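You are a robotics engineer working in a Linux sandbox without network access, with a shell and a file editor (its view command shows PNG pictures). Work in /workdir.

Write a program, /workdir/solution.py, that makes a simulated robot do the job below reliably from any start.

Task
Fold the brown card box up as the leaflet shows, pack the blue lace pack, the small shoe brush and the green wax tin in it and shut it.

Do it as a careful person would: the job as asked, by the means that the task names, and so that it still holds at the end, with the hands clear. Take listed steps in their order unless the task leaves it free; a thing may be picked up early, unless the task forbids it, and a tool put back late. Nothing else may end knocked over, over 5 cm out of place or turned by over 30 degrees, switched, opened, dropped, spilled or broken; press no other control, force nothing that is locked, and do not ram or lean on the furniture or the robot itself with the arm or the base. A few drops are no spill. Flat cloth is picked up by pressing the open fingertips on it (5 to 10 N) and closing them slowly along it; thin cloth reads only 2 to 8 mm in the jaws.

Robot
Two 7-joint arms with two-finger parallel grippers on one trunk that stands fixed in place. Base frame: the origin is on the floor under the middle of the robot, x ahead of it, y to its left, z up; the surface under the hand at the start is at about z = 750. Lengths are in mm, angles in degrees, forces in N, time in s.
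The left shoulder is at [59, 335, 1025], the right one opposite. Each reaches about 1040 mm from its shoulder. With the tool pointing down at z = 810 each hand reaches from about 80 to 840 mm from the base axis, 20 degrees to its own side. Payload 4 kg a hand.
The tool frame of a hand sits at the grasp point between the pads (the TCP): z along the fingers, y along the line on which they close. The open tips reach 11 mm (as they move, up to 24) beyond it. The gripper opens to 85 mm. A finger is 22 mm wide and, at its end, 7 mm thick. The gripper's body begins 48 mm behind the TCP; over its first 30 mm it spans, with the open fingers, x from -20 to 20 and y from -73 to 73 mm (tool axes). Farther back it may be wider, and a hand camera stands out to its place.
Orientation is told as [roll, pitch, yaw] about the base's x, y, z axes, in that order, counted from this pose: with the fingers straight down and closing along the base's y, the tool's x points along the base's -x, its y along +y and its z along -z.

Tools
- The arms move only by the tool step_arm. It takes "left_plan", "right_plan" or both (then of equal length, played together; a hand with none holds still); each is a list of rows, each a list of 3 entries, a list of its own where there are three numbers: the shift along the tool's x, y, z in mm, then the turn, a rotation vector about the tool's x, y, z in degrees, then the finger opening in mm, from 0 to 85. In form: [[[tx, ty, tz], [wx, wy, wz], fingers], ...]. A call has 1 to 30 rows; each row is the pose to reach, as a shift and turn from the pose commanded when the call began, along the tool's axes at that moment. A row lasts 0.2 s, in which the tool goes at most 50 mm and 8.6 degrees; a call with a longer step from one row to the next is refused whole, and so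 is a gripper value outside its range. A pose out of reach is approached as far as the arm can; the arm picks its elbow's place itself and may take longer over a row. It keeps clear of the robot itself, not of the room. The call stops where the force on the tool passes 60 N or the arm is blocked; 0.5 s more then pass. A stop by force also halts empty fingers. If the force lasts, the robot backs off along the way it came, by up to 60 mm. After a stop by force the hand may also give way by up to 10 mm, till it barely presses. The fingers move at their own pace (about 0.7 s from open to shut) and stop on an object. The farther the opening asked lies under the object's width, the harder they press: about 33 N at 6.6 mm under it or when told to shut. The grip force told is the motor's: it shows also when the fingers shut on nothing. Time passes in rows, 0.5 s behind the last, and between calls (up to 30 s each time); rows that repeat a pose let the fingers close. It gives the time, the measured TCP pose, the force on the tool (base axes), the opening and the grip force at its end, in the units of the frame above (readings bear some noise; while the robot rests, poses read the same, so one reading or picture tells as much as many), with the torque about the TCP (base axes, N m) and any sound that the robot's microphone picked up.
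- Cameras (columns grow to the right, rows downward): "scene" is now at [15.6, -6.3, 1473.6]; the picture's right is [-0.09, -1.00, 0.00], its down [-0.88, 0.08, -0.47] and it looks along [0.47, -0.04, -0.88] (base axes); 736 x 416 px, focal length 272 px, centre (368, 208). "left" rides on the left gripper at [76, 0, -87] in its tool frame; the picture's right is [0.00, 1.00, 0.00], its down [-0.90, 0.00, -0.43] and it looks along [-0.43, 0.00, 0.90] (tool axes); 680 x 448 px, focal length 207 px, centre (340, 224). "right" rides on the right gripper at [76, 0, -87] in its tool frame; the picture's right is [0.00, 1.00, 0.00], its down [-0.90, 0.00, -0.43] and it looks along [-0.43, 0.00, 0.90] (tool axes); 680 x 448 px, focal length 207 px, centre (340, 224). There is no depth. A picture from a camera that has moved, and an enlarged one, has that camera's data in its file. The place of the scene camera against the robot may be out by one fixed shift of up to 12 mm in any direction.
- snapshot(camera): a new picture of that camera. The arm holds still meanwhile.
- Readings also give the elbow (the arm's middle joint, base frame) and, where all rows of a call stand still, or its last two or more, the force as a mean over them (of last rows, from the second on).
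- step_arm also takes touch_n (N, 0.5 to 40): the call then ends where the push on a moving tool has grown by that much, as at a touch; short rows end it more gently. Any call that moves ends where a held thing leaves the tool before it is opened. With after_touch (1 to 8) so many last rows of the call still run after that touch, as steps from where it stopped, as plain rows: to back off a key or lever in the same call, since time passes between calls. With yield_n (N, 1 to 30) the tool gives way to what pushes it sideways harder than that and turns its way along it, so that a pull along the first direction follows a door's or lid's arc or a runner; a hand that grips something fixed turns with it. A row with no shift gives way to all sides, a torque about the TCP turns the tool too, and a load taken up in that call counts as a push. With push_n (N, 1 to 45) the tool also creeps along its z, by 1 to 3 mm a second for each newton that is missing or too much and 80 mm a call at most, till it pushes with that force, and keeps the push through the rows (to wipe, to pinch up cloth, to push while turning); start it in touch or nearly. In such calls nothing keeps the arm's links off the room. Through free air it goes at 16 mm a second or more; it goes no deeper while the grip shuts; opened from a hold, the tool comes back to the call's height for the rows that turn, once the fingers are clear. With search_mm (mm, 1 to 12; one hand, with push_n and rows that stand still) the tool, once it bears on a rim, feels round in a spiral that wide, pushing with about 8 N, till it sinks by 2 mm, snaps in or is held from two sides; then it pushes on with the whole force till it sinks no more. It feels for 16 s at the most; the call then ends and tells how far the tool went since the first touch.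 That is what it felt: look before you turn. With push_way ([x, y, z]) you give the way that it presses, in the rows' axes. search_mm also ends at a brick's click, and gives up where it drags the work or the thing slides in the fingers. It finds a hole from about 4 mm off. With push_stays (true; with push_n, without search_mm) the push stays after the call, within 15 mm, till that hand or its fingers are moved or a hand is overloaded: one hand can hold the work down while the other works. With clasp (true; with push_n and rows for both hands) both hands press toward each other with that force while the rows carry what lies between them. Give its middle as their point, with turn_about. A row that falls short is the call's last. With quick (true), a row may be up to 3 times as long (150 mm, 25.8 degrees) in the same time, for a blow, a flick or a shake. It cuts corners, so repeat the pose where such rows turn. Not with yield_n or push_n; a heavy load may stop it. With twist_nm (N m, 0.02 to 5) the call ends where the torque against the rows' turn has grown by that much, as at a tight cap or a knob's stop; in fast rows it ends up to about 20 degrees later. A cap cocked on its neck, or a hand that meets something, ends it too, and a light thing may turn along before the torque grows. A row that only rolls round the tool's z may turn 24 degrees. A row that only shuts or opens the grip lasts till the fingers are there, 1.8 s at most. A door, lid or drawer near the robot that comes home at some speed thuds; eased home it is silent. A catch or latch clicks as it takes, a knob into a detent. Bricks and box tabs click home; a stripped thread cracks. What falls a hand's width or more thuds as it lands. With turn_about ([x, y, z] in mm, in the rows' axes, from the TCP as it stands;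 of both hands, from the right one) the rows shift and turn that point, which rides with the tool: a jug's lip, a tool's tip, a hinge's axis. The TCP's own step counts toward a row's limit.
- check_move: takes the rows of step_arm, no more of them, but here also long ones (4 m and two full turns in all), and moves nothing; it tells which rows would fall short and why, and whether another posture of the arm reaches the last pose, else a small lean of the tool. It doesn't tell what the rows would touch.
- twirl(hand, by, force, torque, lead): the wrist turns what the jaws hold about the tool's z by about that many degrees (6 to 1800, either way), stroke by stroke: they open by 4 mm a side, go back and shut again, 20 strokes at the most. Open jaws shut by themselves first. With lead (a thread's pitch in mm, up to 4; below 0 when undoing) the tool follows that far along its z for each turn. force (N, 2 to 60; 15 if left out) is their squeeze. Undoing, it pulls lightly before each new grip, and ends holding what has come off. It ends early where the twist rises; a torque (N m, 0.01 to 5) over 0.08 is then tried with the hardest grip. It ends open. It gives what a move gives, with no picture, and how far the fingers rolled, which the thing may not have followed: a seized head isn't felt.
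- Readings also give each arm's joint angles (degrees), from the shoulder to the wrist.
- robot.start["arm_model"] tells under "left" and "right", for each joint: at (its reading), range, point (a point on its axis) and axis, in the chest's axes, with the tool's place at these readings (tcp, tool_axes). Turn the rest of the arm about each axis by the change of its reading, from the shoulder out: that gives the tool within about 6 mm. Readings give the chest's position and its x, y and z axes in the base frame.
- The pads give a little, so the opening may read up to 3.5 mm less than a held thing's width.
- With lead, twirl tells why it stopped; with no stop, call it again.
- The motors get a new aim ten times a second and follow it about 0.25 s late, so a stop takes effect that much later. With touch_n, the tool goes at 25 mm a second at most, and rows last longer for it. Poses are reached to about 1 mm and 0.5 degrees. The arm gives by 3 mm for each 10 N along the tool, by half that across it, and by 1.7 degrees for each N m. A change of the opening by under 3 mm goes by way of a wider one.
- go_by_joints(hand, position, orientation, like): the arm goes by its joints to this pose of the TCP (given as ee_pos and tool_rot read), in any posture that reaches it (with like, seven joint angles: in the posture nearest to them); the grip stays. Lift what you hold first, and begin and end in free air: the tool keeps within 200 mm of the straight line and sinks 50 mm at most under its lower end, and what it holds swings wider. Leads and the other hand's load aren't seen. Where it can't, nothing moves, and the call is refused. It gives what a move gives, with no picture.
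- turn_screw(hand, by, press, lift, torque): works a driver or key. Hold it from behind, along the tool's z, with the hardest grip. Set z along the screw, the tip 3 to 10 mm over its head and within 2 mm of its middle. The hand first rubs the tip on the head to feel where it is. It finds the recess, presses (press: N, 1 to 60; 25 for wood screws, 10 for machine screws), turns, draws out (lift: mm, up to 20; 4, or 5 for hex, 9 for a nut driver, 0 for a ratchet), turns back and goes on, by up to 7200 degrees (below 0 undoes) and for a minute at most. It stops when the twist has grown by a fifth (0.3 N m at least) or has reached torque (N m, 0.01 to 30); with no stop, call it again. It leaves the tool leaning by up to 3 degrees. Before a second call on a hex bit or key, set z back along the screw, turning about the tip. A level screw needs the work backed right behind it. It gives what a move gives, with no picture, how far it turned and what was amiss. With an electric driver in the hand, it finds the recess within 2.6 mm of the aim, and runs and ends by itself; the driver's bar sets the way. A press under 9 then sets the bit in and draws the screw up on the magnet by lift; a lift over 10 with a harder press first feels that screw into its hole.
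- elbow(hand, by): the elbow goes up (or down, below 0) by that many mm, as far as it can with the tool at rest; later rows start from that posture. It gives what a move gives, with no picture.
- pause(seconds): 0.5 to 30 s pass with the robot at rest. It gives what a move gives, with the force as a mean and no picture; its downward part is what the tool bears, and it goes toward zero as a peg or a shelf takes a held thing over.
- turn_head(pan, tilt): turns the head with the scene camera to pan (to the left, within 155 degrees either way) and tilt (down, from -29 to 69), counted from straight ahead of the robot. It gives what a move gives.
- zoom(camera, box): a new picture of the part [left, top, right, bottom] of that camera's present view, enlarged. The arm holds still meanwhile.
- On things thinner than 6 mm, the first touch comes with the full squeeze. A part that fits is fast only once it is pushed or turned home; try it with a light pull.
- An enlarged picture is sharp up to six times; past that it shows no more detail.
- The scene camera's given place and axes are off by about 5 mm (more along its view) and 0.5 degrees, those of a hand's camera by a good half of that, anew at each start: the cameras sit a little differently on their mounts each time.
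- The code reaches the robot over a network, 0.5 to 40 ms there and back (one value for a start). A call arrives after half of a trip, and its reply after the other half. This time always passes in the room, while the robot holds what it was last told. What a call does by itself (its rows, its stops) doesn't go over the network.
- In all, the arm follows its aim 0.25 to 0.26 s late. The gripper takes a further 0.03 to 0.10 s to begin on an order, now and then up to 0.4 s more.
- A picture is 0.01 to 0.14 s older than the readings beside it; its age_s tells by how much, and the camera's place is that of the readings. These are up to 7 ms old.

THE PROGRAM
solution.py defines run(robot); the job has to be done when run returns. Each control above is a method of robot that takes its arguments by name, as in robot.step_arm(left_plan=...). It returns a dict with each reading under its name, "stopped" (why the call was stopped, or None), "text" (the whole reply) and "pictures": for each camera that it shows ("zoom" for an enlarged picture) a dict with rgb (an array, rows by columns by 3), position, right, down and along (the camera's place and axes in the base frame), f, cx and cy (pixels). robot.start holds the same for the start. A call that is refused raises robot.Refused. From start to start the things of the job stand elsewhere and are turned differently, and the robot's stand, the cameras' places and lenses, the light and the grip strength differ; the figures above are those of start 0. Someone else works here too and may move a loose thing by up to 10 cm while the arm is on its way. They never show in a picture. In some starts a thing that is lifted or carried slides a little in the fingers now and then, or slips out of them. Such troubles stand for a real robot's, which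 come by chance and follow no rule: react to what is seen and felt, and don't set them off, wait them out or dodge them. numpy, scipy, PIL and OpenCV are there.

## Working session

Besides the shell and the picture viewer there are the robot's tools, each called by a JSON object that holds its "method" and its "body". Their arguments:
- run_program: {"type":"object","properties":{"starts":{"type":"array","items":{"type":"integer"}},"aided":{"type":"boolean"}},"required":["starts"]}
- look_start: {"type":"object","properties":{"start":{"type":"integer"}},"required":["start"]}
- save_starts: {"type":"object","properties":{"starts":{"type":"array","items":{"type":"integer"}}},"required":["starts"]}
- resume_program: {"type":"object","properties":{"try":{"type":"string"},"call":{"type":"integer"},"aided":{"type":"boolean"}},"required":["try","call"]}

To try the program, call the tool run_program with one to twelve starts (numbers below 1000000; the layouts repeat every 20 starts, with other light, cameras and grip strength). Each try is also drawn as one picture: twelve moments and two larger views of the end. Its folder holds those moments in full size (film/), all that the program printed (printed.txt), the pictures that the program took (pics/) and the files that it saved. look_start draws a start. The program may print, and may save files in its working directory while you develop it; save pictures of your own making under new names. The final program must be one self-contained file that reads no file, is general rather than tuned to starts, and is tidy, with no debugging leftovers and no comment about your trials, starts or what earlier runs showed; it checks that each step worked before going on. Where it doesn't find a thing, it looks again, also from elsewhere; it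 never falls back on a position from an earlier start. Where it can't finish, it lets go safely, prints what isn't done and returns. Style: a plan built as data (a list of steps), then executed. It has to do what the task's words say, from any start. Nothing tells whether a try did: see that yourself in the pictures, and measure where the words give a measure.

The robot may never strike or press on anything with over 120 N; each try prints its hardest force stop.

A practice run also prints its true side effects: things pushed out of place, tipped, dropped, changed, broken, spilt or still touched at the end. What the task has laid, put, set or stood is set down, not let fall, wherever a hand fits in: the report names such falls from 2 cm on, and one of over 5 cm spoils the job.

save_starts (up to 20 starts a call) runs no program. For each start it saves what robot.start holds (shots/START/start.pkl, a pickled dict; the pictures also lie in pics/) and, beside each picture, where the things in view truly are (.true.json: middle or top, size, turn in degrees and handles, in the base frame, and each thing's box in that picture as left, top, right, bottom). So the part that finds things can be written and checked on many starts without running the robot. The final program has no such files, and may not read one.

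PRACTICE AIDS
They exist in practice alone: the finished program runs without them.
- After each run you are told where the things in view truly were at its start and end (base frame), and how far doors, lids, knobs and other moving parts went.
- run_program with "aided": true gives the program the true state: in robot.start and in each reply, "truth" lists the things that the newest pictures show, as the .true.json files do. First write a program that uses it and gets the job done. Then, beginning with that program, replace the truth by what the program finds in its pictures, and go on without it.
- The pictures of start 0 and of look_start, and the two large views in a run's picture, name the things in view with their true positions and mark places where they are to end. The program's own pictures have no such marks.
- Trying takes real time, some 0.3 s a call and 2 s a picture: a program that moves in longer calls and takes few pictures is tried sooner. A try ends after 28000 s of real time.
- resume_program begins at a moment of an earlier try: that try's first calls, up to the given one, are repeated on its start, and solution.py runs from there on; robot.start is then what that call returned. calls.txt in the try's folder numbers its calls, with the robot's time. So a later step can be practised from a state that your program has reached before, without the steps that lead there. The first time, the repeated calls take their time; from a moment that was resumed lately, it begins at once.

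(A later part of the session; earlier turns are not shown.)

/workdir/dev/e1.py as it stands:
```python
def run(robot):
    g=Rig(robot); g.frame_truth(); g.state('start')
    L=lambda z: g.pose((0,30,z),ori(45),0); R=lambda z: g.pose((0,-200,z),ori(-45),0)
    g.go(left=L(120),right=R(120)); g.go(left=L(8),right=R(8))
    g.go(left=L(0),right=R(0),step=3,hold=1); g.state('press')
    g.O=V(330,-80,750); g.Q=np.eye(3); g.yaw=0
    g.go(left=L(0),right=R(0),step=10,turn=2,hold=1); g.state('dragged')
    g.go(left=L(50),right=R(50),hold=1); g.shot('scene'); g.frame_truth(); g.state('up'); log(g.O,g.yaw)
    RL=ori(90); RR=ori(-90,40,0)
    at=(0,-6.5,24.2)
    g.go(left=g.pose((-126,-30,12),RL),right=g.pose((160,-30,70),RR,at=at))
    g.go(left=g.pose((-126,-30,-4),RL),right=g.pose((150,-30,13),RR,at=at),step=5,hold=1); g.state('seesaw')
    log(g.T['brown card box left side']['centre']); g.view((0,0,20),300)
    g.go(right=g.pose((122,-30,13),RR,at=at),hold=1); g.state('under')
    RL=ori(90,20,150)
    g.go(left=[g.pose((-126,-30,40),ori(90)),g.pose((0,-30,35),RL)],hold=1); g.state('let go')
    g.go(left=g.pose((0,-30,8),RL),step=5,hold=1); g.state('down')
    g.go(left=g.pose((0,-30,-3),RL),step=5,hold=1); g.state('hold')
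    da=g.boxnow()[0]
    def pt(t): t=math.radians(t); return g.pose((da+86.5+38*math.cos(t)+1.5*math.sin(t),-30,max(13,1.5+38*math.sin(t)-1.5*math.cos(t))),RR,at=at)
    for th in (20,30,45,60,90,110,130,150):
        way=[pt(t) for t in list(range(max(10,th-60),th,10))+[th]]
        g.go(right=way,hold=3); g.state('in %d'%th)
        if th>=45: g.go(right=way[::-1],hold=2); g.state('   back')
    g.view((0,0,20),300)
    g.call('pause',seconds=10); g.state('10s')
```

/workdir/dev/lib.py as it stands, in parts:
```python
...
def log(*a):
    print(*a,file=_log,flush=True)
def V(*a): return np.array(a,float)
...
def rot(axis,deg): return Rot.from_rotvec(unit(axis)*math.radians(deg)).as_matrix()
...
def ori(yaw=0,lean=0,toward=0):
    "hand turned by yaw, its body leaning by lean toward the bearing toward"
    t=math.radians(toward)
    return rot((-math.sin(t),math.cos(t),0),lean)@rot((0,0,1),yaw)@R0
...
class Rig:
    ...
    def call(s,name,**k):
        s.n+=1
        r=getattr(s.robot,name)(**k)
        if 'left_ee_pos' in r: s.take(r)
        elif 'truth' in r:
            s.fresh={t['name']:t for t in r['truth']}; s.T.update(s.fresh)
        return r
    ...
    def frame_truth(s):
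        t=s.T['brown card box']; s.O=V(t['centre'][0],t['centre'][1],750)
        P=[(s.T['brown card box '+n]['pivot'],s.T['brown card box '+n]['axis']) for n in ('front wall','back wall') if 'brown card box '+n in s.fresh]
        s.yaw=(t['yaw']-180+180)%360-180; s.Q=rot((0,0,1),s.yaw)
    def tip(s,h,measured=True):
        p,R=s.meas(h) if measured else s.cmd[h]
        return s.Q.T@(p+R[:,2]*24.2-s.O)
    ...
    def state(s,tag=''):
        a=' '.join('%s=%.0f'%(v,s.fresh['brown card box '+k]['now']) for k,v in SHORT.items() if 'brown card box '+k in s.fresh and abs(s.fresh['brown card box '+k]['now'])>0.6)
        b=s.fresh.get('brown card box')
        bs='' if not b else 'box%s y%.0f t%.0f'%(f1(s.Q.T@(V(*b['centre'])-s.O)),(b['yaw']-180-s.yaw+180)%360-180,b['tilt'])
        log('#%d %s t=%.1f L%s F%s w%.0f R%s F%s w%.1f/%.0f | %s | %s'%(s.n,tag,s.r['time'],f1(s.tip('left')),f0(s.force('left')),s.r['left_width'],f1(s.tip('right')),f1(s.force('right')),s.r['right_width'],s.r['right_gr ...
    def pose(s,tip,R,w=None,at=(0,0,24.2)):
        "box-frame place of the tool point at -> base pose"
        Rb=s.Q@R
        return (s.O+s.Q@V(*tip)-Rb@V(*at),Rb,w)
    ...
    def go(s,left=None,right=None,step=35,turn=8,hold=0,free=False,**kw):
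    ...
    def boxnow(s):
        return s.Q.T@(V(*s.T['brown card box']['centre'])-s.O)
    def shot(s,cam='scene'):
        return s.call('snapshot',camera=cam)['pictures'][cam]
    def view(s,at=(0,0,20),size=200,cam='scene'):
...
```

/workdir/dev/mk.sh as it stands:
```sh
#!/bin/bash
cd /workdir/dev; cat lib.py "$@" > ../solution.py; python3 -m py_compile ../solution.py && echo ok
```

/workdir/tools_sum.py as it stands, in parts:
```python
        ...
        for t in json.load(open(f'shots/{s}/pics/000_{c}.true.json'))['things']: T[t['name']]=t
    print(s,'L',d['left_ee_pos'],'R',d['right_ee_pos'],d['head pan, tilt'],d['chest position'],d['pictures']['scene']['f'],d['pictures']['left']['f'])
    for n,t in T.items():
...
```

```bash
cd /workdir/runs; d=$(ls -d * | tail -1); cat $d/log.txt
```

```text
#0 start t=0.0 L[-85.1 402.2 227.6] F[-0 0 -0] w85 R[39.9 -40.9 238.7] F[-0.1 0.8 0.6] w85.1/0 |  | box[0.0 0.0 1.0] y0 t0
#3 press t=5.8 L[0.2 30.1 2.7] F[-1 0 3] w0 R[0.6 -199.9 2.5] F[-1.5 -0.4 4.4] w0.0/23 |  | box[0.0 0.0 1.0] y0 t0
#4 dragged t=9.9 L[1.1 29.2 2.6] F[2 -1 5] w0 R[0.8 -199.5 2.3] F[-0.5 -0.7 8.4] w0.0/23 |  | box[63.0 -20.0 1.0] y-9 t0
#6 up t=11.0 L[-70.4 39.5 50.0] F[1 0 -0] w0 R[-34.5 -187.9 49.7] F[0.4 -0.7 0.5] w0.0/25 |  | box[0.0 0.0 2.0] y0 t0
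[ 393. -100.  750.] -9.0
#8 seesaw t=16.7 L[-125.5 -29.3 2.2] F[1 3 14] w0 R[155.8 -29.9 9.5] F[0.0 0.6 -0.7] w0.0/25 |  | box[0.0 0.0 1.0] y0 t0
[502.0, -117.0, 752.0]
#11 under t=17.7 L[-125.5 -29.3 2.2] F[0 3 14] w0 R[127.5 -29.9 9.2] F[0.3 -0.5 -0.5] w0.0/25 |  | box[0.0 0.0 1.0] y0 t0
#12 let go t=19.6 L[0.4 -29.1 34.8] F[-0 -0 -0] w0 R[127.6 -30.0 8.9] F[-0.1 -0.5 0.4] w0.0/25 |  | box[0.0 0.0 2.0] y0 t0
#13 down t=21.5 L[0.5 -29.5 8.1] F[-1 -0 0] w0 R[127.5 -30.0 8.9] F[-0.0 0.1 -0.9] w0.0/25 |  | box[0.0 0.0 2.0] y0 t0
#14 hold t=22.9 L[0.5 -29.8 4.3] F[-4 4 14] w0 R[127.4 -29.9 9.0] F[-0.0 -0.6 1.0] w0.0/26 |  | box[0.0 0.0 1.0] y0 t0
#15 in 20 t=24.4 L[0.5 -29.8 4.3] F[-3 4 14] w0 R[128.4 -29.6 8.8] F[-0.4 -0.5 -0.8] w0.0/25 |  | box[0.0 0.0 1.0] y0 t0
#16 in 30 t=26.1 L[0.6 -29.9 4.3] F[-4 4 14] w0 R[125.6 -29.8 14.9] F[0.5 -0.7 0.5] w0.0/26 |  | box[0.0 0.0 1.0] y0 t0
#17 in 45 t=28.2 L[0.7 -29.9 4.3] F[-2 3 13] w0 R[119.9 -30.2 23.4] F[0.0 1.2 -0.2] w0.0/25 |  | box[0.0 0.0 1.0] y0 t0
#18    back t=30.1 L[0.7 -30.0 4.3] F[-2 3 13] w0 R[128.9 -29.6 8.6] F[0.5 0.8 0.2] w0.0/25 |  | box[0.0 0.0 1.0] y0 t0
#19 in 60 t=32.5 L[0.7 -30.0 4.3] F[-3 4 14] w0 R[112.2 -29.7 29.3] F[0.5 0.3 -0.4] w0.0/25 |  | box[0.0 0.0 1.0] y0 t0
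#20    back t=34.6 L[0.7 -30.1 4.3] F[-2 3 14] w0 R[128.9 -29.6 8.7] F[-0.8 0.6 0.1] w0.0/25 |  | box[0.0 0.0 1.0] y0 t0
#21 in 90 t=37.1 L[0.8 -30.1 4.3] F[-2 3 14] w0 R[93.1 -30.2 35.6] F[-0.8 -0.3 0.2] w0.0/25 |  | box[0.0 0.0 1.0] y0 t0
#22    back t=39.4 L[0.8 -30.2 4.3] F[-3 2 14] w0 R[125.1 -29.5 15.5] F[0.1 -0.3 1.2] w0.0/26 |  | box[0.2 -1.0 1.0] y0 t0
#23 in 110 t=42.0 L[0.8 -30.2 4.3] F[-1 2 14] w0 R[79.6 -29.7 33.6] F[-0.8 0.9 0.2] w0.0/25 |  | box[0.2 -1.0 1.0] y0 t0
#24    back t=44.3 L[0.8 -30.2 4.3] F[-1 3 13] w0 R[116.8 -29.8 25.1] F[1.2 -0.1 0.8] w0.0/25 |  | box[0.2 -1.0 1.0] y0 t0
#25 in 130 t=46.8 L[0.8 -30.2 4.3] F[-2 2 13] w0 R[68.4 -30.1 27.3] F[-0.7 0.4 -0.2] w0.0/25 |  | box[0.2 -1.0 1.0] y0 t0
#26    back t=49.1 L[0.8 -30.2 4.3] F[-1 3 13] w0 R[106.4 -30.1 31.9] F[-0.1 0.7 0.1] w0.0/25 |  | box[0.2 -1.0 1.0] y0 t0
#27 in 150 t=51.6 L[0.9 -30.4 4.3] F[-1 2 14] w0 R[59.5 -30.1 17.9] F[-0.2 -0.8 -0.2] w0.0/26 |  | box[0.2 -1.0 1.0] y0 t0
#28    back t=54.0 L[0.9 -30.4 4.3] F[-1 2 13] w0 R[93.0 -30.5 35.1] F[0.1 0.4 -0.6] w0.0/25 |  | box[0.2 -1.0 1.0] y0 t0
#30 10s t=64.5 L[1.1 -30.2 4.5] F[-2 2 13] w0 R[93.0 -30.5 35.3] F[0.5 -0.1 0.2] w0.0/25 |  | box[0.2 -1.0 1.0] y0 t0
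```

```bash
cd /workdir/dev; python3 - <<'E'
s=open('e1.py').read()
a=s.index("    g.go(left=L(120)"); b=s.index("    RL=ori(90); RR")
s=s[:a]+'''    goal=V(330,-80,750)
    for n,(F,st) in enumerate(((20,5),(12,10),(30,10),(20,3))):
        g.go(left=L(30 if n else 120),right=R(30 if n else 120),hold=1,free=True); g.go(left=L(4),right=R(4))
        g.go(left=L(3),right=R(3),hold=3,push_n=F); g.state('press %d'%F)
        zl,zr=g.tip('left',False)[2],g.tip('right',False)[2]
        f=(0.35,0.5,1,1)[n]
        g.O=g.O+f*(goal-g.O); g.yaw*=1-f; g.Q=rot((0,0,1),g.yaw)
        g.go(left=L(zl),right=R(zr),step=st,turn=2,push_n=F); g.state('dragged')
        g.go(left=L(30),right=R(30),free=True); g.frame_truth(); log(g.O,g.yaw)
        if np.linalg.norm(g.O-goal)<4: break
'''+s[b:]
s=s.replace("g.state('seesaw')\n","g.state('seesaw')\n    if g.T['brown card box left side']['centre'][2]<760: return\n")
s=s.replace("g.pose((0,-30,-3),RL)","g.pose((0,-30,-9),RL)")
open('e1.py','w').write(s)
E
./mk.sh e1.py
```

```text
ok
```

{"method": "run_program", "body": {"starts": [0], "aided": true}}

```text
start 0: the program ran to its end; ended at 82 s after 44 calls; force stops 0; side effects: kit box is still touched; picture: runs/011_start0/film.png
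truly, at the start (base frame, mm): brown card box middle [478.0, -141.0, 751.0], turned 169.0 degrees; blue lace pack middle [572.0, 273.0, 759.0], turned 110.0 degrees; brown card box inside top [478.0, -143.0, 753.0], turned 169.0 degrees; small shoe brush middle [479.0, 139.0, 760.0], turned -42.0 degrees; green wax tin middle [315.0, 201.0, 760.0], turned 30.0 degrees; brown card box back wall middle [460.0, -240.0, 751.0], turned to -0.0 degrees (shut 90.0, open 0.0); brown card box left side middle [587.0, -162.0, 751.0], turned to 0.0 degrees (shut 90.0, open 0.0); brown card box left back ear middle [568.0, -260.0, 751.0], turned to 0.0 degrees (shut 90.0, open 0.0); brown card box front wall middle [497.0, -42.0, 751.0], turned to -0.0 degrees (shut 90.0, open 0.0); brown card box right side middle [370.0, -120.0, 751.0], turned to 0.0 degrees (shut 90.0, open 0.0); brown card box left front ear middle [606.0, -61.0, 751.0], turned to -0.0 degrees (shut 90.0, open 0.0); brown card box lid middle [442.0, -334.0, 751.0], turned to 0.0 degrees (shut 90.0, open 0.0); brown card box right back ear middle [351.0, -219.0, 751.0], turned to 0.0 degrees (shut 90.0, open 0.0); brown card box left lid wing middle [540.0, -355.0, 751.0], turned to 0.0 degrees (shut 90.0, open 0.0); brown card box wall top middle [502.0, -15.0, 751.0], turned to -0.0 degrees (shut 90.0, open 0.0); brown card box inner wall middle [507.0, 11.0, 751.0], turned to 0.0 degrees (shut 90.0, open 0.0)
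truly, at the end (base frame, mm): brown card box middle [341.0, -85.0, 751.0], turned 174.0 degrees; blue lace pack middle [572.0, 273.0, 759.0], turned 110.0 degrees; brown card box inside top [340.0, -87.0, 753.0], turned 174.0 degrees; small shoe brush middle [479.0, 139.0, 760.0], turned -42.0 degrees; green wax tin middle [315.0, 201.0, 760.0], turned 30.0 degrees; brown card box left side middle [451.0, -96.0, 752.0], turned to 0.7 degrees (shut 90.0, open 0.0); brown card box back wall middle [330.0, -186.0, 751.0], turned to 0.1 degrees (shut 90.0, open 0.0); brown card box left back ear middle [440.0, -196.0, 752.0], turned to 0.4 degrees (shut 90.0, open 0.0); brown card box right side middle [230.0, -74.0, 751.0], turned to 0.0 degrees (shut 90.0, open 0.0); brown card box front wall middle [351.0, 15.0, 752.0], turned to 0.0 degrees (shut 90.0, open 0.0); brown card box left front ear middle [461.0, 5.0, 752.0], turned to -0.0 degrees (shut 90.0, open 0.0); brown card box right back ear middle [221.0, -174.0, 752.0], turned to 0.5 degrees (shut 90.0, open 0.0); brown card box wall top middle [354.0, 42.0, 752.0], turned to -0.0 degrees (shut 90.0, open 0.0); brown card box lid middle [321.0, -281.0, 752.0], turned to -0.1 degrees (shut 90.0, open 0.0); brown card box right front ear middle [241.0, 28.0, 752.0], turned to 0.1 degrees (shut 90.0, open 0.0); brown card box left lid wing middle [420.0, -294.0, 752.0], turned to 0.5 degrees (shut 90.0, open 0.0)
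truly, parts that move: brown card box back wall turns from 90 (shut) to 0 (open) degrees: -0 at the start, -0.1 to 0.1 on the way, 0.1 at the end; brown card box left side turns from 90 (shut) to 0 (open) degrees: 0 at the start, 0 to 0.7 on the way, 0.7 at the end; brown card box left back ear turns from 90 (shut) to 0 (open) degrees: 0 at the start, 0 to 0.4 on the way, 0.4 at the end; brown card box front wall turns from 90 (shut) to 0 (open) degrees: -0 at the start, -0.1 to 0.3 on the way, 0 at the end; brown card box right side turns from 90 (shut) to 0 (open) degrees: 0 at the start, -3 to 0.6 on the way, 0 at the end; brown card box left front ear turns from 90 (shut) to 0 (open) degrees: -0 at the start, -0 to -0 on the way, -0 at the end; brown card box lid turns from 90 (shut) to 0 (open) degrees: 0 at the start, -0.1 to 0.2 on the way, -0.1 at the end; brown card box right back ear turns from 90 (shut) to 0 (open) degrees: 0 at the start, 0 to 0.5 on the way, 0.5 at the end
```

```bash
cd /workdir/runs; d=$(ls -d * | tail -1); cat $d/log.txt
```

```text
#0 start t=0.0 L[-85.1 402.2 227.6] F[-0 0 -0] w85 R[39.9 -40.9 238.7] F[-0.1 0.8 0.6] w85.1/0 |  | box[0.0 0.0 1.0] y0 t0
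#3 press 20 t=6.0 L[-0.2 30.5 2.3] F[-6 5 19] w0 R[0.3 -199.3 2.2] F[-3.4 -1.3 20.5] w0.0/22 |  | box[0.0 0.0 1.0] y0 t0
#4 dragged t=8.9 L[11.2 26.1 2.2] F[8 -3 18] w0 R[5.9 -199.1 2.3] F[4.6 -0.8 20.5] w0.0/23 |  | box[25.6 -5.2 1.0] y-3 t0
   resync left [-0.3 0.5 -9.3]
   resync right [0.7 0.5 -3.6]
[ 446. -126.  750.] -10.0
#8 press 12 t=12.7 L[0.8 29.7 2.5] F[-5 3 14] w0 R[-0.4 -200.4 2.2] F[-1.5 -1.4 12.3] w0.0/23 |  | box[0.0 0.0 1.0] y0 t0
#9 dragged t=14.6 L[7.4 26.8 2.4] F[7 -2 12] w0 R[1.4 -199.7 2.3] F[0.5 -0.3 12.1] w0.0/23 |  | box[24.6 -5.9 1.0] y-4 t0
   resync left [0.6 0.0 -4.4]
   resync right [-0.8 -0.5 -1.3]
[ 409. -110.  750.] -8.0
#13 press 30 t=18.6 L[1.1 29.7 2.1] F[-6 6 31] w0 R[1.0 -198.9 2.1] F[-3.7 -2.2 29.3] w0.0/23 |  | box[0.0 0.0 1.0] y0 t0
#14 dragged t=21.0 L[15.8 20.5 2.1] F[15 -5 31] w0 R[5.3 -199.1 1.8] F[3.4 -3.6 30.8] w0.0/23 | FL=1 WN=1 | box[38.0 -12.0 1.0] y-7 t0
   resync left [0.2 0.3 -10.9]
   resync right [0.4 1.4 -1.3]
[359. -88. 750.] -7.0
#18 press 20 t=25.1 L[0.0 29.4 2.1] F[-5 5 22] w0 R[0.1 -200.5 1.9] F[0.3 -2.4 20.7] w0.0/23 | FL=1 WN=1 | box[1.0 0.1 1.0] y0 t0
#19 dragged t=28.0 L[10.0 24.2 2.3] F[10 -0 19] w0 R[1.9 -201.4 2.0] F[0.6 -2.7 20.9] w0.0/23 | FL=1 WN=1 | box[24.0 -6.0 1.0] y-6 t0
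   resync left [-0.2 0.9 -7.4]
[351. -84. 750.] -5.0
#22 seesaw t=34.1 L[-126.3 -31.5 -2.5] F[-1 0 3] w0 R[154.5 -30.1 7.8] F[0.9 -0.3 1.2] w0.0/25 | SN=-3 WN=1 | box[-3.0 -0.3 24.0] y0 t12
[456.0, -94.0, 798.0]
#25 under t=35.1 L[-126.3 -31.5 -2.5] F[-0 -1 2] w0 R[127.3 -30.8 8.0] F[-0.0 -0.6 0.0] w0.0/25 | SN=-3 WN=1 | box[-3.0 -0.3 25.0] y0 t12
#26 let go t=37.0 L[-0.3 -31.8 35.2] F[-0 -0 -0] w0 R[127.2 -30.8 7.7] F[1.3 -0.1 0.4] w0.0/25 | SF=1 SN=-1 | box[-11.0 -1.0 2.0] y-1 t0
#27 down t=39.0 L[-0.0 -31.2 8.7] F[-0 0 1] w0 R[127.2 -30.8 7.7] F[0.7 -0.4 0.6] w0.0/25 | SF=1 SN=-1 | box[-11.0 -1.0 2.0] y-1 t0
#28 hold t=40.5 L[0.5 -31.7 4.1] F[-5 7 24] w0 R[126.7 -30.4 8.2] F[0.3 -0.9 0.6] w0.0/25 | SF=1 | box[-11.0 -1.0 1.0] y-1 t0
#29 in 20 t=42.0 L[0.6 -31.7 4.1] F[-5 6 25] w0 R[116.5 -31.0 8.9] F[-0.5 0.3 0.7] w0.0/25 | SF=1 | box[-11.0 -1.0 1.0] y-1 t0
#30 in 30 t=43.7 L[0.6 -31.8 4.1] F[-4 7 25] w0 R[113.1 -30.6 14.5] F[-1.3 0.7 0.4] w0.0/25 | SF=1 | box[-11.0 -1.0 1.0] y-1 t0
#31 in 45 t=45.9 L[0.7 -31.9 4.1] F[-4 8 24] w0 R[108.6 -30.6 22.7] F[1.3 1.2 -0.9] w0.0/25 | SF=1 | box[-11.0 -1.0 1.0] y-1 t0
#32    back t=47.8 L[0.7 -32.0 4.1] F[-4 6 24] w0 R[117.4 -30.4 7.8] F[-1.0 0.0 -0.4] w0.0/25 | SF=1 | box[-11.0 -1.0 1.0] y-1 t0
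#33 in 60 t=50.1 L[0.8 -32.1 4.1] F[-3 7 24] w0 R[99.8 -30.4 28.8] F[-0.2 0.9 -0.1] w0.0/24 | SF=1 | box[-11.0 -1.0 1.0] y-1 t0
#34    back t=52.2 L[0.8 -32.2 4.1] F[-5 7 24] w0 R[117.6 -30.2 7.8] F[-0.2 -0.5 1.0] w0.0/25 | SF=1 | box[-11.0 -1.0 1.0] y-1 t0
#35 in 90 t=54.7 L[0.6 -32.4 4.1] F[-5 8 24] w0 R[81.2 -30.5 35.0] F[-0.3 -0.4 -0.2] w0.0/26 | SF=1 | box[-10.9 -2.0 1.0] y-1 t0
#36    back t=57.0 L[0.8 -32.5 4.1] F[-3 6 25] w0 R[113.5 -30.4 14.1] F[0.1 0.2 -0.2] w0.0/25 | SF=1 | box[-10.9 -2.0 1.0] y-1 t0
#37 in 110 t=59.6 L[0.8 -32.7 4.1] F[-3 5 24] w0 R[68.2 -29.8 33.1] F[0.4 0.0 -0.2] w0.0/24 | SF=1 | box[-10.9 -2.0 1.0] y-1 t0
#38    back t=61.9 L[0.9 -32.6 4.1] F[-3 6 24] w0 R[105.4 -30.0 24.6] F[-0.1 -0.3 -0.1] w0.0/25 | SF=1 | box[-10.9 -2.0 1.0] y-1 t0
#39 in 130 t=64.4 L[0.9 -32.7 4.1] F[-3 5 24] w0 R[56.5 -30.8 26.3] F[0.3 -0.2 0.0] w0.0/25 | SF=1 | box[-10.9 -2.0 1.0] y-1 t0
#40    back t=66.7 L[0.9 -32.8 4.1] F[-2 5 24] w0 R[93.9 -30.4 31.9] F[-0.8 -1.4 0.2] w0.0/25 | SF=1 | box[-10.9 -2.0 1.0] y-1 t0
#41 in 150 t=69.3 L[1.0 -32.9 4.1] F[-3 5 24] w0 R[48.1 -30.7 17.2] F[0.7 0.3 0.2] w0.0/25 | SF=1 | box[-10.9 -2.0 1.0] y-1 t0
#42    back t=71.7 L[1.0 -32.9 4.1] F[-3 6 23] w0 R[81.6 -30.0 35.3] F[-0.0 0.3 0.5] w0.0/25 | SF=1 | box[-10.9 -2.0 1.0] y-1 t0
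#44 10s t=82.3 L[1.4 -33.0 4.1] F[-3 4 23] w0 R[81.5 -30.0 35.0] F[0.1 -0.6 0.1] w0.0/25 | SF=1 | box[-9.9 -1.9 1.0] y-1 t0
```

```bash
cd /workdir/dev; sed -n 19,23p ../runs/011_start0/calls.txt; cat > e1.py <<'E'
def run(robot):
    g=Rig(robot); g.shot('scene'); g.frame_truth(); g.state('start')
    RL=ori(90,20,70); RR=ori(0)
    at=(-11,0,24.2)
    def P(a,z): return g.pose((a,-30,z),RR,at=at)
    g.go(left=g.pose((10,-10,20),RL),right=[g.pose((-100,-150,60),RR),P(-145,40)])
    g.go(left=g.pose((10,-10,-12),RL),right=P(-145,-22),step=10,hold=1); g.state('hold')
    e=V(0,0)
    def edge(t):
        t=math.radians(t); da=g.boxnow()[0]
        if t<math.radians(65): return V(da-86.5-48*math.cos(t)-1.5*math.sin(t),48*math.sin(t)-20+10*t)
        return V(da-86.5-38*math.cos(t)-1.5*math.sin(t),1.5+38*math.sin(t)-1.5*math.cos(t))
    g.go(right=P(-134.5+6,-22),step=5); g.state('edge')
    e=V(6,0); t0=0
    for th in (10,20,30,45,60,90,110,130,150):
        g.go(right=[P(*(edge(t)+e)) for t in np.linspace(t0,th,5)[1:]],step=8,hold=1); g.state('in %d'%th)
        q=g.tip('right',False)-g.tip('right'); e=V(q[0],q[2]); t0=th
        if th in (45,60,90,110,130,150):
            t0=max(th-50,10)
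            g.go(right=[P(*edge(t)) for t in np.linspace(th,t0,5)[1:]],hold=1); g.state('   back')
    g.view((0,0,20),300)
    g.call('pause',seconds=10); g.state('10s')
E
./mk.sh e1.py
```

```text
19 28.0 s step_arm
20 28.8 s step_arm
21 31.0 s step_arm
22 34.1 s step_arm
23 34.1 s snapshot
ok
```

{"method": "resume_program", "body": {"try": "011_start0", "call": 20, "aided": true}}

```text
start 0: the program ran to its end; ended at 73 s after 22 calls; force stops 0; side effects: kit box is still touched; kit box right side is still touched; picture: runs/012_start0/film.png
truly, at the start (base frame, mm): brown card box middle [478.0, -141.0, 751.0], turned 169.0 degrees; blue lace pack middle [572.0, 273.0, 759.0], turned 110.0 degrees; brown card box inside top [478.0, -143.0, 753.0], turned 169.0 degrees; small shoe brush middle [479.0, 139.0, 760.0], turned -42.0 degrees; green wax tin middle [315.0, 201.0, 760.0], turned 30.0 degrees; brown card box back wall middle [460.0, -240.0, 751.0], turned to -0.0 degrees (shut 90.0, open 0.0); brown card box left side middle [587.0, -162.0, 751.0], turned to 0.0 degrees (shut 90.0, open 0.0); brown card box left back ear middle [568.0, -260.0, 751.0], turned to 0.0 degrees (shut 90.0, open 0.0); brown card box front wall middle [497.0, -42.0, 751.0], turned to -0.0 degrees (shut 90.0, open 0.0); brown card box right side middle [370.0, -120.0, 751.0], turned to 0.0 degrees (shut 90.0, open 0.0); brown card box left front ear middle [606.0, -61.0, 751.0], turned to -0.0 degrees (shut 90.0, open 0.0); brown card box lid middle [442.0, -334.0, 751.0], turned to 0.0 degrees (shut 90.0, open 0.0); brown card box right back ear middle [351.0, -219.0, 751.0], turned to 0.0 degrees (shut 90.0, open 0.0); brown card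 box left lid wing middle [540.0, -355.0, 751.0], turned to 0.0 degrees (shut 90.0, open 0.0); brown card box wall top middle [502.0, -15.0, 751.0], turned to -0.0 degrees (shut 90.0, open 0.0); brown card box inner wall middle [507.0, 11.0, 751.0], turned to 0.0 degrees (shut 90.0, open 0.0)
truly, at the end (base frame, mm): brown card box middle [354.0, -86.0, 751.0], turned 175.0 degrees; blue lace pack middle [572.0, 273.0, 759.0], turned 110.0 degrees; brown card box inside top [354.0, -88.0, 753.0], turned 175.0 degrees; small shoe brush middle [479.0, 139.0, 760.0], turned -42.0 degrees; green wax tin middle [315.0, 201.0, 760.0], turned 30.0 degrees; brown card box right side middle [271.0, -79.0, 775.0], turned to 98.3 degrees (shut 90.0, open 0.0); brown card box right back ear middle [260.0, -179.0, 775.0], turned to -4.8 degrees (shut 90.0, open 0.0); brown card box left side middle [464.0, -95.0, 752.0], turned to 0.2 degrees (shut 90.0, open 0.0); brown card box back wall middle [345.0, -187.0, 751.0], turned to 0.1 degrees (shut 90.0, open 0.0); brown card box front wall middle [362.0, 14.0, 752.0], turned to 0.1 degrees (shut 90.0, open 0.0); brown card box wall top middle [365.0, 41.0, 752.0], turned to -0.0 degrees (shut 90.0, open 0.0); brown card box right front ear middle [277.0, 23.0, 776.0], turned to -4.8 degrees (shut 90.0, open 0.0); brown card box left back ear middle [456.0, -195.0, 752.0], turned to 0.4 degrees (shut 90.0, open 0.0); brown card box left front ear middle [473.0, 7.0, 752.0], turned to 0.0 degrees (shut 90.0, open 0.0); brown card box inner wall middle [367.0, 68.0, 752.0], turned to -0.0 degrees (shut 90.0, open 0.0); brown card box right lid wing middle [237.0, -277.0, 752.0], turned to 0.8 degrees (shut 90.0, open 0.0)
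truly, parts that move: brown card box back wall turns from 90 (shut) to 0 (open) degrees: -0 at the start, -0 to 0.2 on the way, 0.1 at the end; brown card box left side turns from 90 (shut) to 0 (open) degrees: 0 at the start, 0 to 0.2 on the way, 0.2 at the end; brown card box left back ear turns from 90 (shut) to 0 (open) degrees: 0 at the start, 0 to 0.4 on the way, 0.4 at the end; brown card box front wall turns from 90 (shut) to 0 (open) degrees: -0 at the start, -0 to 0.3 on the way, 0.1 at the end; brown card box right side turns from 90 (shut) to 0 (open) degrees: 0 at the start, 0 to 143.1 on the way, 98.3 at the end; brown card box left front ear turns from 90 (shut) to 0 (open) degrees: -0 at the start, -0 to -0 on the way, 0 at the end; brown card box lid turns from 90 (shut) to 0 (open) degrees: 0 at the start, 0 to 0.1 on the way, -0 at the end; brown card box right back ear turns from 90 (shut) to 0 (open) degrees: 0 at the start, -16.9 to 0.5 on the way, -4.8 at the end
```

```bash
cd /workdir/runs; d=$(ls -d * | tail -1); cat $d/log.txt
```

```text
#1 start t=28.8 L[-24.1 32.9 22.6] F[0 1 0] w0 R[-4.0 -197.5 28.8] F[-0.5 0.5 -0.7] w0.0/25 | FL=1 WN=1 | box[0.0 0.0 1.0] y0 t0
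#3 hold t=33.6 L[10.3 -11.4 5.4] F[-5 6 33] w0 R[-157.4 -30.1 -20.7] F[0.5 -0.4 0.4] w0.0/25 | WN=1 | box[0.0 0.0 1.0] y0 t0
#4 edge t=34.9 L[11.5 -11.9 5.5] F[-4 6 32] w0 R[-144.1 -31.9 -21.2] F[-7.5 -0.7 0.2] w0.0/23 | WN=1 | box[1.1 -0.9 1.0] y0 t0
#5 in 10 t=36.4 L[12.4 -12.3 5.5] F[-3 4 32] w0 R[-142.1 -32.0 -10.3] F[-6.5 -1.9 -3.4] w0.0/23 | SN=12 WN=1 | box[2.1 -0.8 1.0] y0 t0
#6 in 20 t=37.9 L[12.6 -12.6 5.6] F[-3 5 31] w0 R[-140.9 -31.3 0.3] F[-6.5 -0.3 -2.5] w0.0/23 | SN=17 WN=1 | box[2.2 -1.8 1.0] y0 t0
#7 in 30 t=39.5 L[12.7 -12.6 5.6] F[-3 5 31] w0 R[-137.6 -31.3 9.2] F[-7.4 -1.9 -1.3] w0.0/23 | SN=28 WN=1 | box[2.2 -1.8 1.0] y0 t0
#8 in 45 t=41.0 L[12.8 -12.6 5.6] F[-2 4 32] w0 R[-129.5 -31.1 21.8] F[-4.6 -1.1 -1.8] w0.0/23 | SN=45 WN=1 | box[2.2 -1.8 1.0] y0 t0
#9    back t=42.5 L[12.8 -12.6 5.6] F[-2 5 32] w0 R[-144.4 -30.2 -8.4] F[-0.6 0.4 0.1] w0.0/25 | SN=19 WN=1 | box[2.2 -1.8 1.0] y0 t0
#10 in 60 t=44.8 L[12.9 -12.7 5.6] F[-4 4 31] w0 R[-119.9 -30.8 33.4] F[-4.3 0.7 -1.3] w0.0/23 | SN=60 WN=1 | box[2.2 -1.8 1.0] y0 t0
#11    back t=46.3 L[12.9 -12.7 5.6] F[-3 5 31] w0 R[-144.1 -29.8 -9.2] F[0.2 0.4 -0.4] w0.0/25 | SN=27 WN=1 | box[3.2 -1.7 1.0] y0 t0
#12 in 90 t=49.3 L[12.9 -12.7 5.6] F[-3 5 31] w0 R[-95.8 -30.6 38.6] F[-3.0 -0.1 -1.9] w0.0/23 | SN=90 WN=1 | box[3.2 -1.7 1.0] y0 t0
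#13    back t=50.8 L[12.9 -12.8 5.7] F[-2 4 30] w0 R[-133.0 -30.7 19.2] F[-0.4 0.2 0.3] w0.0/25 | SN=44 WN=1 | box[3.2 -1.7 1.0] y0 t0
#14 in 110 t=53.5 L[12.9 -12.8 5.7] F[-2 4 31] w0 R[-82.6 -30.5 38.1] F[-3.3 -0.7 -0.8] w0.0/23 | SN=110 WN=1 | box[3.2 -1.7 1.0] y0 t0
#15    back t=55.0 L[12.9 -12.8 5.7] F[-1 4 30] w0 R[-120.4 -30.2 32.9] F[-0.2 -0.4 -0.1] w0.0/24 | SN=59 WN=1 | box[3.2 -1.7 1.0] y0 t0
#16 in 130 t=57.5 L[13.1 -12.9 5.7] F[-2 4 32] w0 R[-70.5 -29.9 32.2] F[-2.7 0.8 0.9] w0.0/23 | SN=130 WN=1 | box[3.2 -1.7 1.0] y0 t0
#17    back t=59.1 L[13.1 -12.9 5.7] F[-1 3 31] w0 R[-102.9 -30.1 40.9] F[-1.9 -0.1 0.3] w0.0/23 | SN=82 WN=1 | box[3.2 -1.7 1.0] y0 t0
#18 in 150 t=61.4 L[13.1 -12.9 5.7] F[-1 3 30] w0 R[-65.1 -30.4 24.7] F[-8.9 -0.7 11.1] w0.0/23 | SN=143 EbN=-17 EfN=-17 WN=1 | box[3.2 -1.7 1.0] y0 t0
#19    back t=62.9 L[13.1 -12.9 5.7] F[-1 5 31] w0 R[-90.2 -30.8 40.7] F[-0.7 0.7 -0.8] w0.0/23 | SN=98 EbN=-5 EfN=-5 WN=1 | box[3.2 -1.7 1.0] y0 t0
#22 10s t=73.4 L[13.2 -13.2 5.7] F[-2 4 31] w0 R[-90.1 -30.8 40.6] F[0.3 -0.2 0.2] w0.0/23 | SN=98 EbN=-5 EfN=-5 WN=1 | box[3.2 -1.7 1.0] y0 t0
```

```bash
cd /workdir/dev; sed -n 34,37p ../runs/012_start0/calls.txt; cat > e1.py <<'E'
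def run(robot):
    g=Rig(robot); g.shot('scene'); g.frame_truth(); g.state('start')
    RL=ori(90,20,70); RR=ori(0)
    at=(-11,0,24.2)
    def P(a,z): return g.pose((a,-30,z),RR,at=at)
    def edge(t):
        t=math.radians(t)
        return V(-86.5-38*math.cos(t)-1.5*math.sin(t),1.5+38*math.sin(t)-1.5*math.cos(t))
    out=[P(*edge(t)) for t in (110,90,70)]+[P(-128,32)]
    inn=[P(*edge(t)) for t in (70,90,110)]+[P(*(edge(130)+V(2,0)))]
    g.go(right=out); g.state('back')
    g.call('pause',seconds=4); g.state('4s')
    g.go(right=inn,hold=1); g.state('in')
    for t in (3,10): g.call('pause',seconds=t); g.state('held')
    g.go(right=out); g.state('back')
    g.call('pause',seconds=3); g.state('3s')
    g.go(right=(inn+out)*2); g.state('cycled')
    sd=math.radians(g.T['brown card box right side']['now'])
    up=V(-math.cos(sd),0,math.sin(sd)); n=V(math.sin(sd),0,math.cos(sd)); bk=V(0,-1,0)
    def ear(ps):
        ps=math.radians(ps); d=bk*math.cos(ps)+n*math.sin(ps); m=-bk*math.sin(ps)+n*math.cos(ps)
        return g.pose(V(-86.5,-74,1.5)+up*20+d*35-m*12,ori(0))
    g.go(right=[g.pose((-135,-110,30),RR),ear(-10)])
    for ps in (45,90,130,160):
        g.go(right=[ear(t) for t in range(max(0,ps-75),ps+1,15)]+[ear(ps)],hold=1); g.state('ear %d'%ps)
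        g.go(right=[ear(t) for t in range(ps,max(-10,ps-100),-20)]); g.state('   back')
    g.view((0,0,20),300)
E
./mk.sh e1.py
```

```text
34 53.5 s step_arm
35 55.0 s step_arm
36 57.5 s step_arm
37 59.1 s step_arm
ok
```

{"method": "resume_program", "body": {"try": "012_start0", "call": 36, "aided": true}}

```text
start 0: the program ran to its end; ended at 104 s after 20 calls; force stops 0; side effects: kit box is still touched; kit box right back ear is still touched; picture: runs/013_start0/film.png
truly, at the start (base frame, mm): brown card box middle [478.0, -141.0, 751.0], turned 169.0 degrees; blue lace pack middle [572.0, 273.0, 759.0], turned 110.0 degrees; brown card box inside top [478.0, -143.0, 753.0], turned 169.0 degrees; small shoe brush middle [479.0, 139.0, 760.0], turned -42.0 degrees; green wax tin middle [315.0, 201.0, 760.0], turned 30.0 degrees; brown card box back wall middle [460.0, -240.0, 751.0], turned to -0.0 degrees (shut 90.0, open 0.0); brown card box left side middle [587.0, -162.0, 751.0], turned to 0.0 degrees (shut 90.0, open 0.0); brown card box left back ear middle [568.0, -260.0, 751.0], turned to 0.0 degrees (shut 90.0, open 0.0); brown card box front wall middle [497.0, -42.0, 751.0], turned to -0.0 degrees (shut 90.0, open 0.0); brown card box right side middle [370.0, -120.0, 751.0], turned to 0.0 degrees (shut 90.0, open 0.0); brown card box left front ear middle [606.0, -61.0, 751.0], turned to -0.0 degrees (shut 90.0, open 0.0); brown card box lid middle [442.0, -334.0, 751.0], turned to 0.0 degrees (shut 90.0, open 0.0); brown card box right back ear middle [351.0, -219.0, 751.0], turned to 0.0 degrees (shut 90.0, open 0.0); brown card box left lid wing middle [540.0, -355.0, 751.0], turned to 0.0 degrees (shut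 90.0, open 0.0); brown card box wall top middle [502.0, -15.0, 751.0], turned to -0.0 degrees (shut 90.0, open 0.0); brown card box inner wall middle [507.0, 11.0, 751.0], turned to 0.0 degrees (shut 90.0, open 0.0)
truly, at the end (base frame, mm): brown card box middle [354.0, -87.0, 751.0], turned 175.0 degrees; blue lace pack middle [572.0, 273.0, 759.0], turned 110.0 degrees; brown card box inside top [354.0, -88.0, 753.0], turned 175.0 degrees; small shoe brush middle [479.0, 139.0, 760.0], turned -42.0 degrees; green wax tin middle [315.0, 201.0, 760.0], turned 30.0 degrees; brown card box right back ear middle [279.0, -156.0, 783.0], turned to 84.6 degrees (shut 90.0, open 0.0); brown card box back wall middle [346.0, -187.0, 751.0], turned to 0.1 degrees (shut 90.0, open 0.0); brown card box left side middle [464.0, -96.0, 752.0], turned to 0.2 degrees (shut 90.0, open 0.0); brown card box right side middle [260.0, -79.0, 774.0], turned to 70.0 degrees (shut 90.0, open 0.0); brown card box front wall middle [362.0, 14.0, 752.0], turned to 0.1 degrees (shut 90.0, open 0.0); brown card box right lid wing middle [238.0, -277.0, 752.0], turned to 0.8 degrees (shut 90.0, open 0.0); brown card box lid middle [338.0, -282.0, 752.0], turned to -0.1 degrees (shut 90.0, open 0.0); brown card box wall top middle [365.0, 41.0, 752.0], turned to -0.0 degrees (shut 90.0, open 0.0); brown card box left back ear middle [456.0, -196.0, 752.0], turned to 0.4 degrees (shut 90.0, open 0.0); brown card box left front ear middle [473.0, 6.0, 752.0], turned to 0.0 degrees (shut 90.0, open 0.0); brown card box right front ear middle [268.0, 23.0, 774.0], turned to -0.0 degrees (shut 90.0, open 0.0)
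truly, parts that move: brown card box back wall turns from 90 (shut) to 0 (open) degrees: -0 at the start, -0 to 0.1 on the way, 0.1 at the end; brown card box left side turns from 90 (shut) to 0 (open) degrees: 0 at the start, 0 to 0.2 on the way, 0.2 at the end; brown card box left back ear turns from 90 (shut) to 0 (open) degrees: 0 at the start, 0 to 0.4 on the way, 0.4 at the end; brown card box front wall turns from 90 (shut) to 0 (open) degrees: -0 at the start, -0 to 0.1 on the way, 0.1 at the end; brown card box right side turns from 90 (shut) to 0 (open) degrees: 0 at the start, 0 to 133 on the way, 70 at the end; brown card box left front ear turns from 90 (shut) to 0 (open) degrees: -0 at the start, -0 to -0 on the way, 0 at the end; brown card box lid turns from 90 (shut) to 0 (open) degrees: 0 at the start, -0.1 to 0 on the way, -0.1 at the end; brown card box right back ear turns from 90 (shut) to 0 (open) degrees: 0 at the start, 0 to 157.2 on the way, 84.6 at the end
```

```bash
cd /workdir/runs; d=$(ls -d * | tail -1); cat $d/log.txt
```

```text
#1 start t=57.5 L[9.9 -11.0 5.6] F[-2 5 31] w0 R[-73.7 -28.2 32.1] F[-3.7 1.3 0.3] w0.0/23 | SN=130 WN=1 | box[0.0 0.0 1.0] y0 t0
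#2 back t=59.0 L[9.9 -11.0 5.6] F[-2 3 32] w0 R[-137.8 -30.0 32.7] F[-0.0 0.4 0.0] w0.0/25 | SN=65 WN=1 | box[0.0 0.0 1.0] y0 t0
#3 4s t=63.5 L[9.9 -11.0 5.6] F[-2 4 32] w0 R[-137.7 -29.9 32.5] F[-0.7 -0.7 0.2] w0.0/25 | SN=65 WN=1 | box[0.0 0.0 1.0] y0 t0
#4 in t=65.1 L[9.9 -11.1 5.6] F[-2 3 32] w0 R[-72.3 -30.3 30.2] F[-2.8 1.0 1.0] w0.0/23 | SN=133 WN=1 | box[0.0 0.0 1.0] y0 t0
#5 held t=68.6 L[10.0 -11.1 5.6] F[-2 3 30] w0 R[-72.1 -30.5 30.3] F[-3.4 0.8 1.7] w0.0/23 | SN=133 WN=1 | box[0.0 0.0 1.0] y0 t0
#6 held t=79.1 L[10.1 -11.3 5.6] F[-2 4 31] w0 R[-72.0 -30.7 30.3] F[-3.0 -0.2 1.5] w0.0/23 | SN=133 WN=1 | box[0.0 0.0 1.0] y0 t0
#7 back t=80.4 L[10.1 -11.3 5.6] F[-1 3 31] w0 R[-138.3 -29.9 32.5] F[-0.7 0.0 0.2] w0.0/25 | SN=79 WN=1 | box[0.0 0.0 1.0] y0 t0
#8 3s t=83.9 L[10.1 -11.3 5.6] F[-1 2 31] w0 R[-138.2 -29.8 32.4] F[-0.2 -0.4 0.6] w0.0/25 | SN=79 WN=1 | box[0.0 0.0 1.0] y0 t0
#9 cycled t=87.6 L[10.1 -11.4 5.6] F[-2 3 31] w0 R[-138.0 -29.9 33.0] F[-0.1 -0.3 0.2] w0.0/25 | SN=79 WN=1 | box[0.0 0.0 1.0] y0 t0
   !! short right [-25.5 7.3 13.2] [-4.3, 45.9, -75.2, 144.9, 69.8, 47.5, 48.6] ['right hand out of reach, approached as far as the arm can: row 3 (row 3: joint 4 at its end (1 is at the shoulder); short by 8.0 mm and 0.0 degrees)', "right joints allow a turn about the tool's z of: [250.0, -140.0]"]
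#11 ear 45 t=91.5 L[10.1 -11.4 5.6] F[-2 3 31] w0 R[-75.4 -108.1 24.1] F[-2.3 -1.6 -0.8] w0.0/25 | SN=91 EbN=42 WN=1 | box[0.1 -1.0 1.0] y0 t0
#12    back t=92.7 L[10.2 -11.4 5.6] F[-2 4 30] w0 R[-100.1 -110.1 19.8] F[-0.4 0.4 0.0] w0.0/25 | SN=79 EbN=18 WN=1 | box[0.1 -1.0 1.0] y0 t0
#13 ear 90 t=94.8 L[10.2 -11.5 5.6] F[-1 3 30] w0 R[-56.8 -87.5 27.5] F[-1.1 0.0 -0.2] w0.0/25 | SN=88 EbN=91 WN=1 | box[0.1 -1.0 1.0] y0 t0
#14    back t=96.3 L[10.2 -11.5 5.6] F[-1 3 30] w0 R[-97.0 -113.1 19.7] F[-0.3 -0.3 0.4] w0.0/25 | SN=79 EbN=46 WN=1 | box[0.1 -1.0 1.0] y0 t0
#15 ear 130 t=98.4 L[10.2 -11.5 5.6] F[-1 3 30] w0 R[-57.3 -61.9 27.6] F[-0.5 0.1 0.4] w0.0/25 | SN=78 EbN=132 WN=1 | box[0.1 -1.0 1.0] y0 t0
#16    back t=99.9 L[10.2 -11.5 5.6] F[-2 3 31] w0 R[-72.0 -106.7 24.8] F[-0.1 -0.1 0.3] w0.0/25 | SN=74 EbN=68 WN=1 | box[0.1 -1.0 1.0] y0 t0
#17 ear 160 t=102.1 L[10.2 -11.5 5.6] F[-2 2 30] w0 R[-67.9 -46.5 25.6] F[0.9 0.2 0.1] w0.0/25 | SN=70 EbN=157 WN=1 | box[0.1 -1.0 1.0] y0 t0
#18    back t=103.6 L[10.2 -11.5 5.6] F[-2 3 30] w0 R[-59.9 -92.8 27.6] F[-0.5 0.3 0.3] w0.0/25 | SN=70 EbN=85 WN=1 | box[0.1 -1.0 1.0] y0 t0
```

```bash
cd /workdir/dev
cat > e1.py <<'E'
def run(robot):
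    g=Rig(robot); g.O=V(0,0,750); g.yaw=0
    def chk(h,tip,R):
        p,Rb,_=g.pose(tip,R); p0,Rc=g.cmd[h]
        r=robot.check_move(**{h+'_plan':[[(Rc.T@(p-p0)).tolist(),np.degrees(Rot.from_matrix(Rc.T@Rb).as_rotvec()).tolist(),0]]})
        log(h,tip,r['text'][:260].replace('\n',';'))
    g.go(right=g.pose((450,-300,250),ori(-90),0),left=g.pose((260,-100,80),ori(90),0))
    g.shot('left'); g.shot('scene')
    for x in (200,180,160,140):
        for z in (0,-8,-20): chk('left',(x,-100,z),ori(90))
    log(robot.check_move(left_plan=[[[0,0,0],[0,0,0],0]]).keys())
    g.go(left=g.pose((200,0,150),ori(90),0)); g.shot('left')
    g.go(left=g.pose((400,150,200),ori(90),0),right=g.pose((450,-100,250),ori(0),0))
    for w,yaw in ((0,0),(40,0),(85,0),(0,-90)):
        g.go(right=g.pose((500,-50,200),ori(yaw),w,at=(0,0,0)),left=g.pose((400,250,200),ori(90),0),hold=3)
        if (w,yaw)==(0,0): g.call('turn_head',pan=-5,tilt=40)
        g.shot('scene'); g.view((500,-50,280),260)
    g.go(right=g.pose((450,-100,150),ori(0,90,270),0,at=(0,0,0)),left=g.pose((450,150,280),ori(90),85),hold=3)
    g.go(left=g.pose((450,-100,330),ori(90),85,at=(0,0,0)),hold=1)
    for w,yaw in ((0,0),(0,-90),(40,-90),(85,-90)):
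        g.go(right=g.pose((450,-100,150),ori(yaw,90,270),w,at=(0,0,0)),hold=4)
        g.call('zoom',camera='left',box=[200,10,480,194]); log(w,yaw,g.r['right_ee_pos'],g.r['right_tool_rot'])
E
./mk.sh e1.py
```

```text
ok
```

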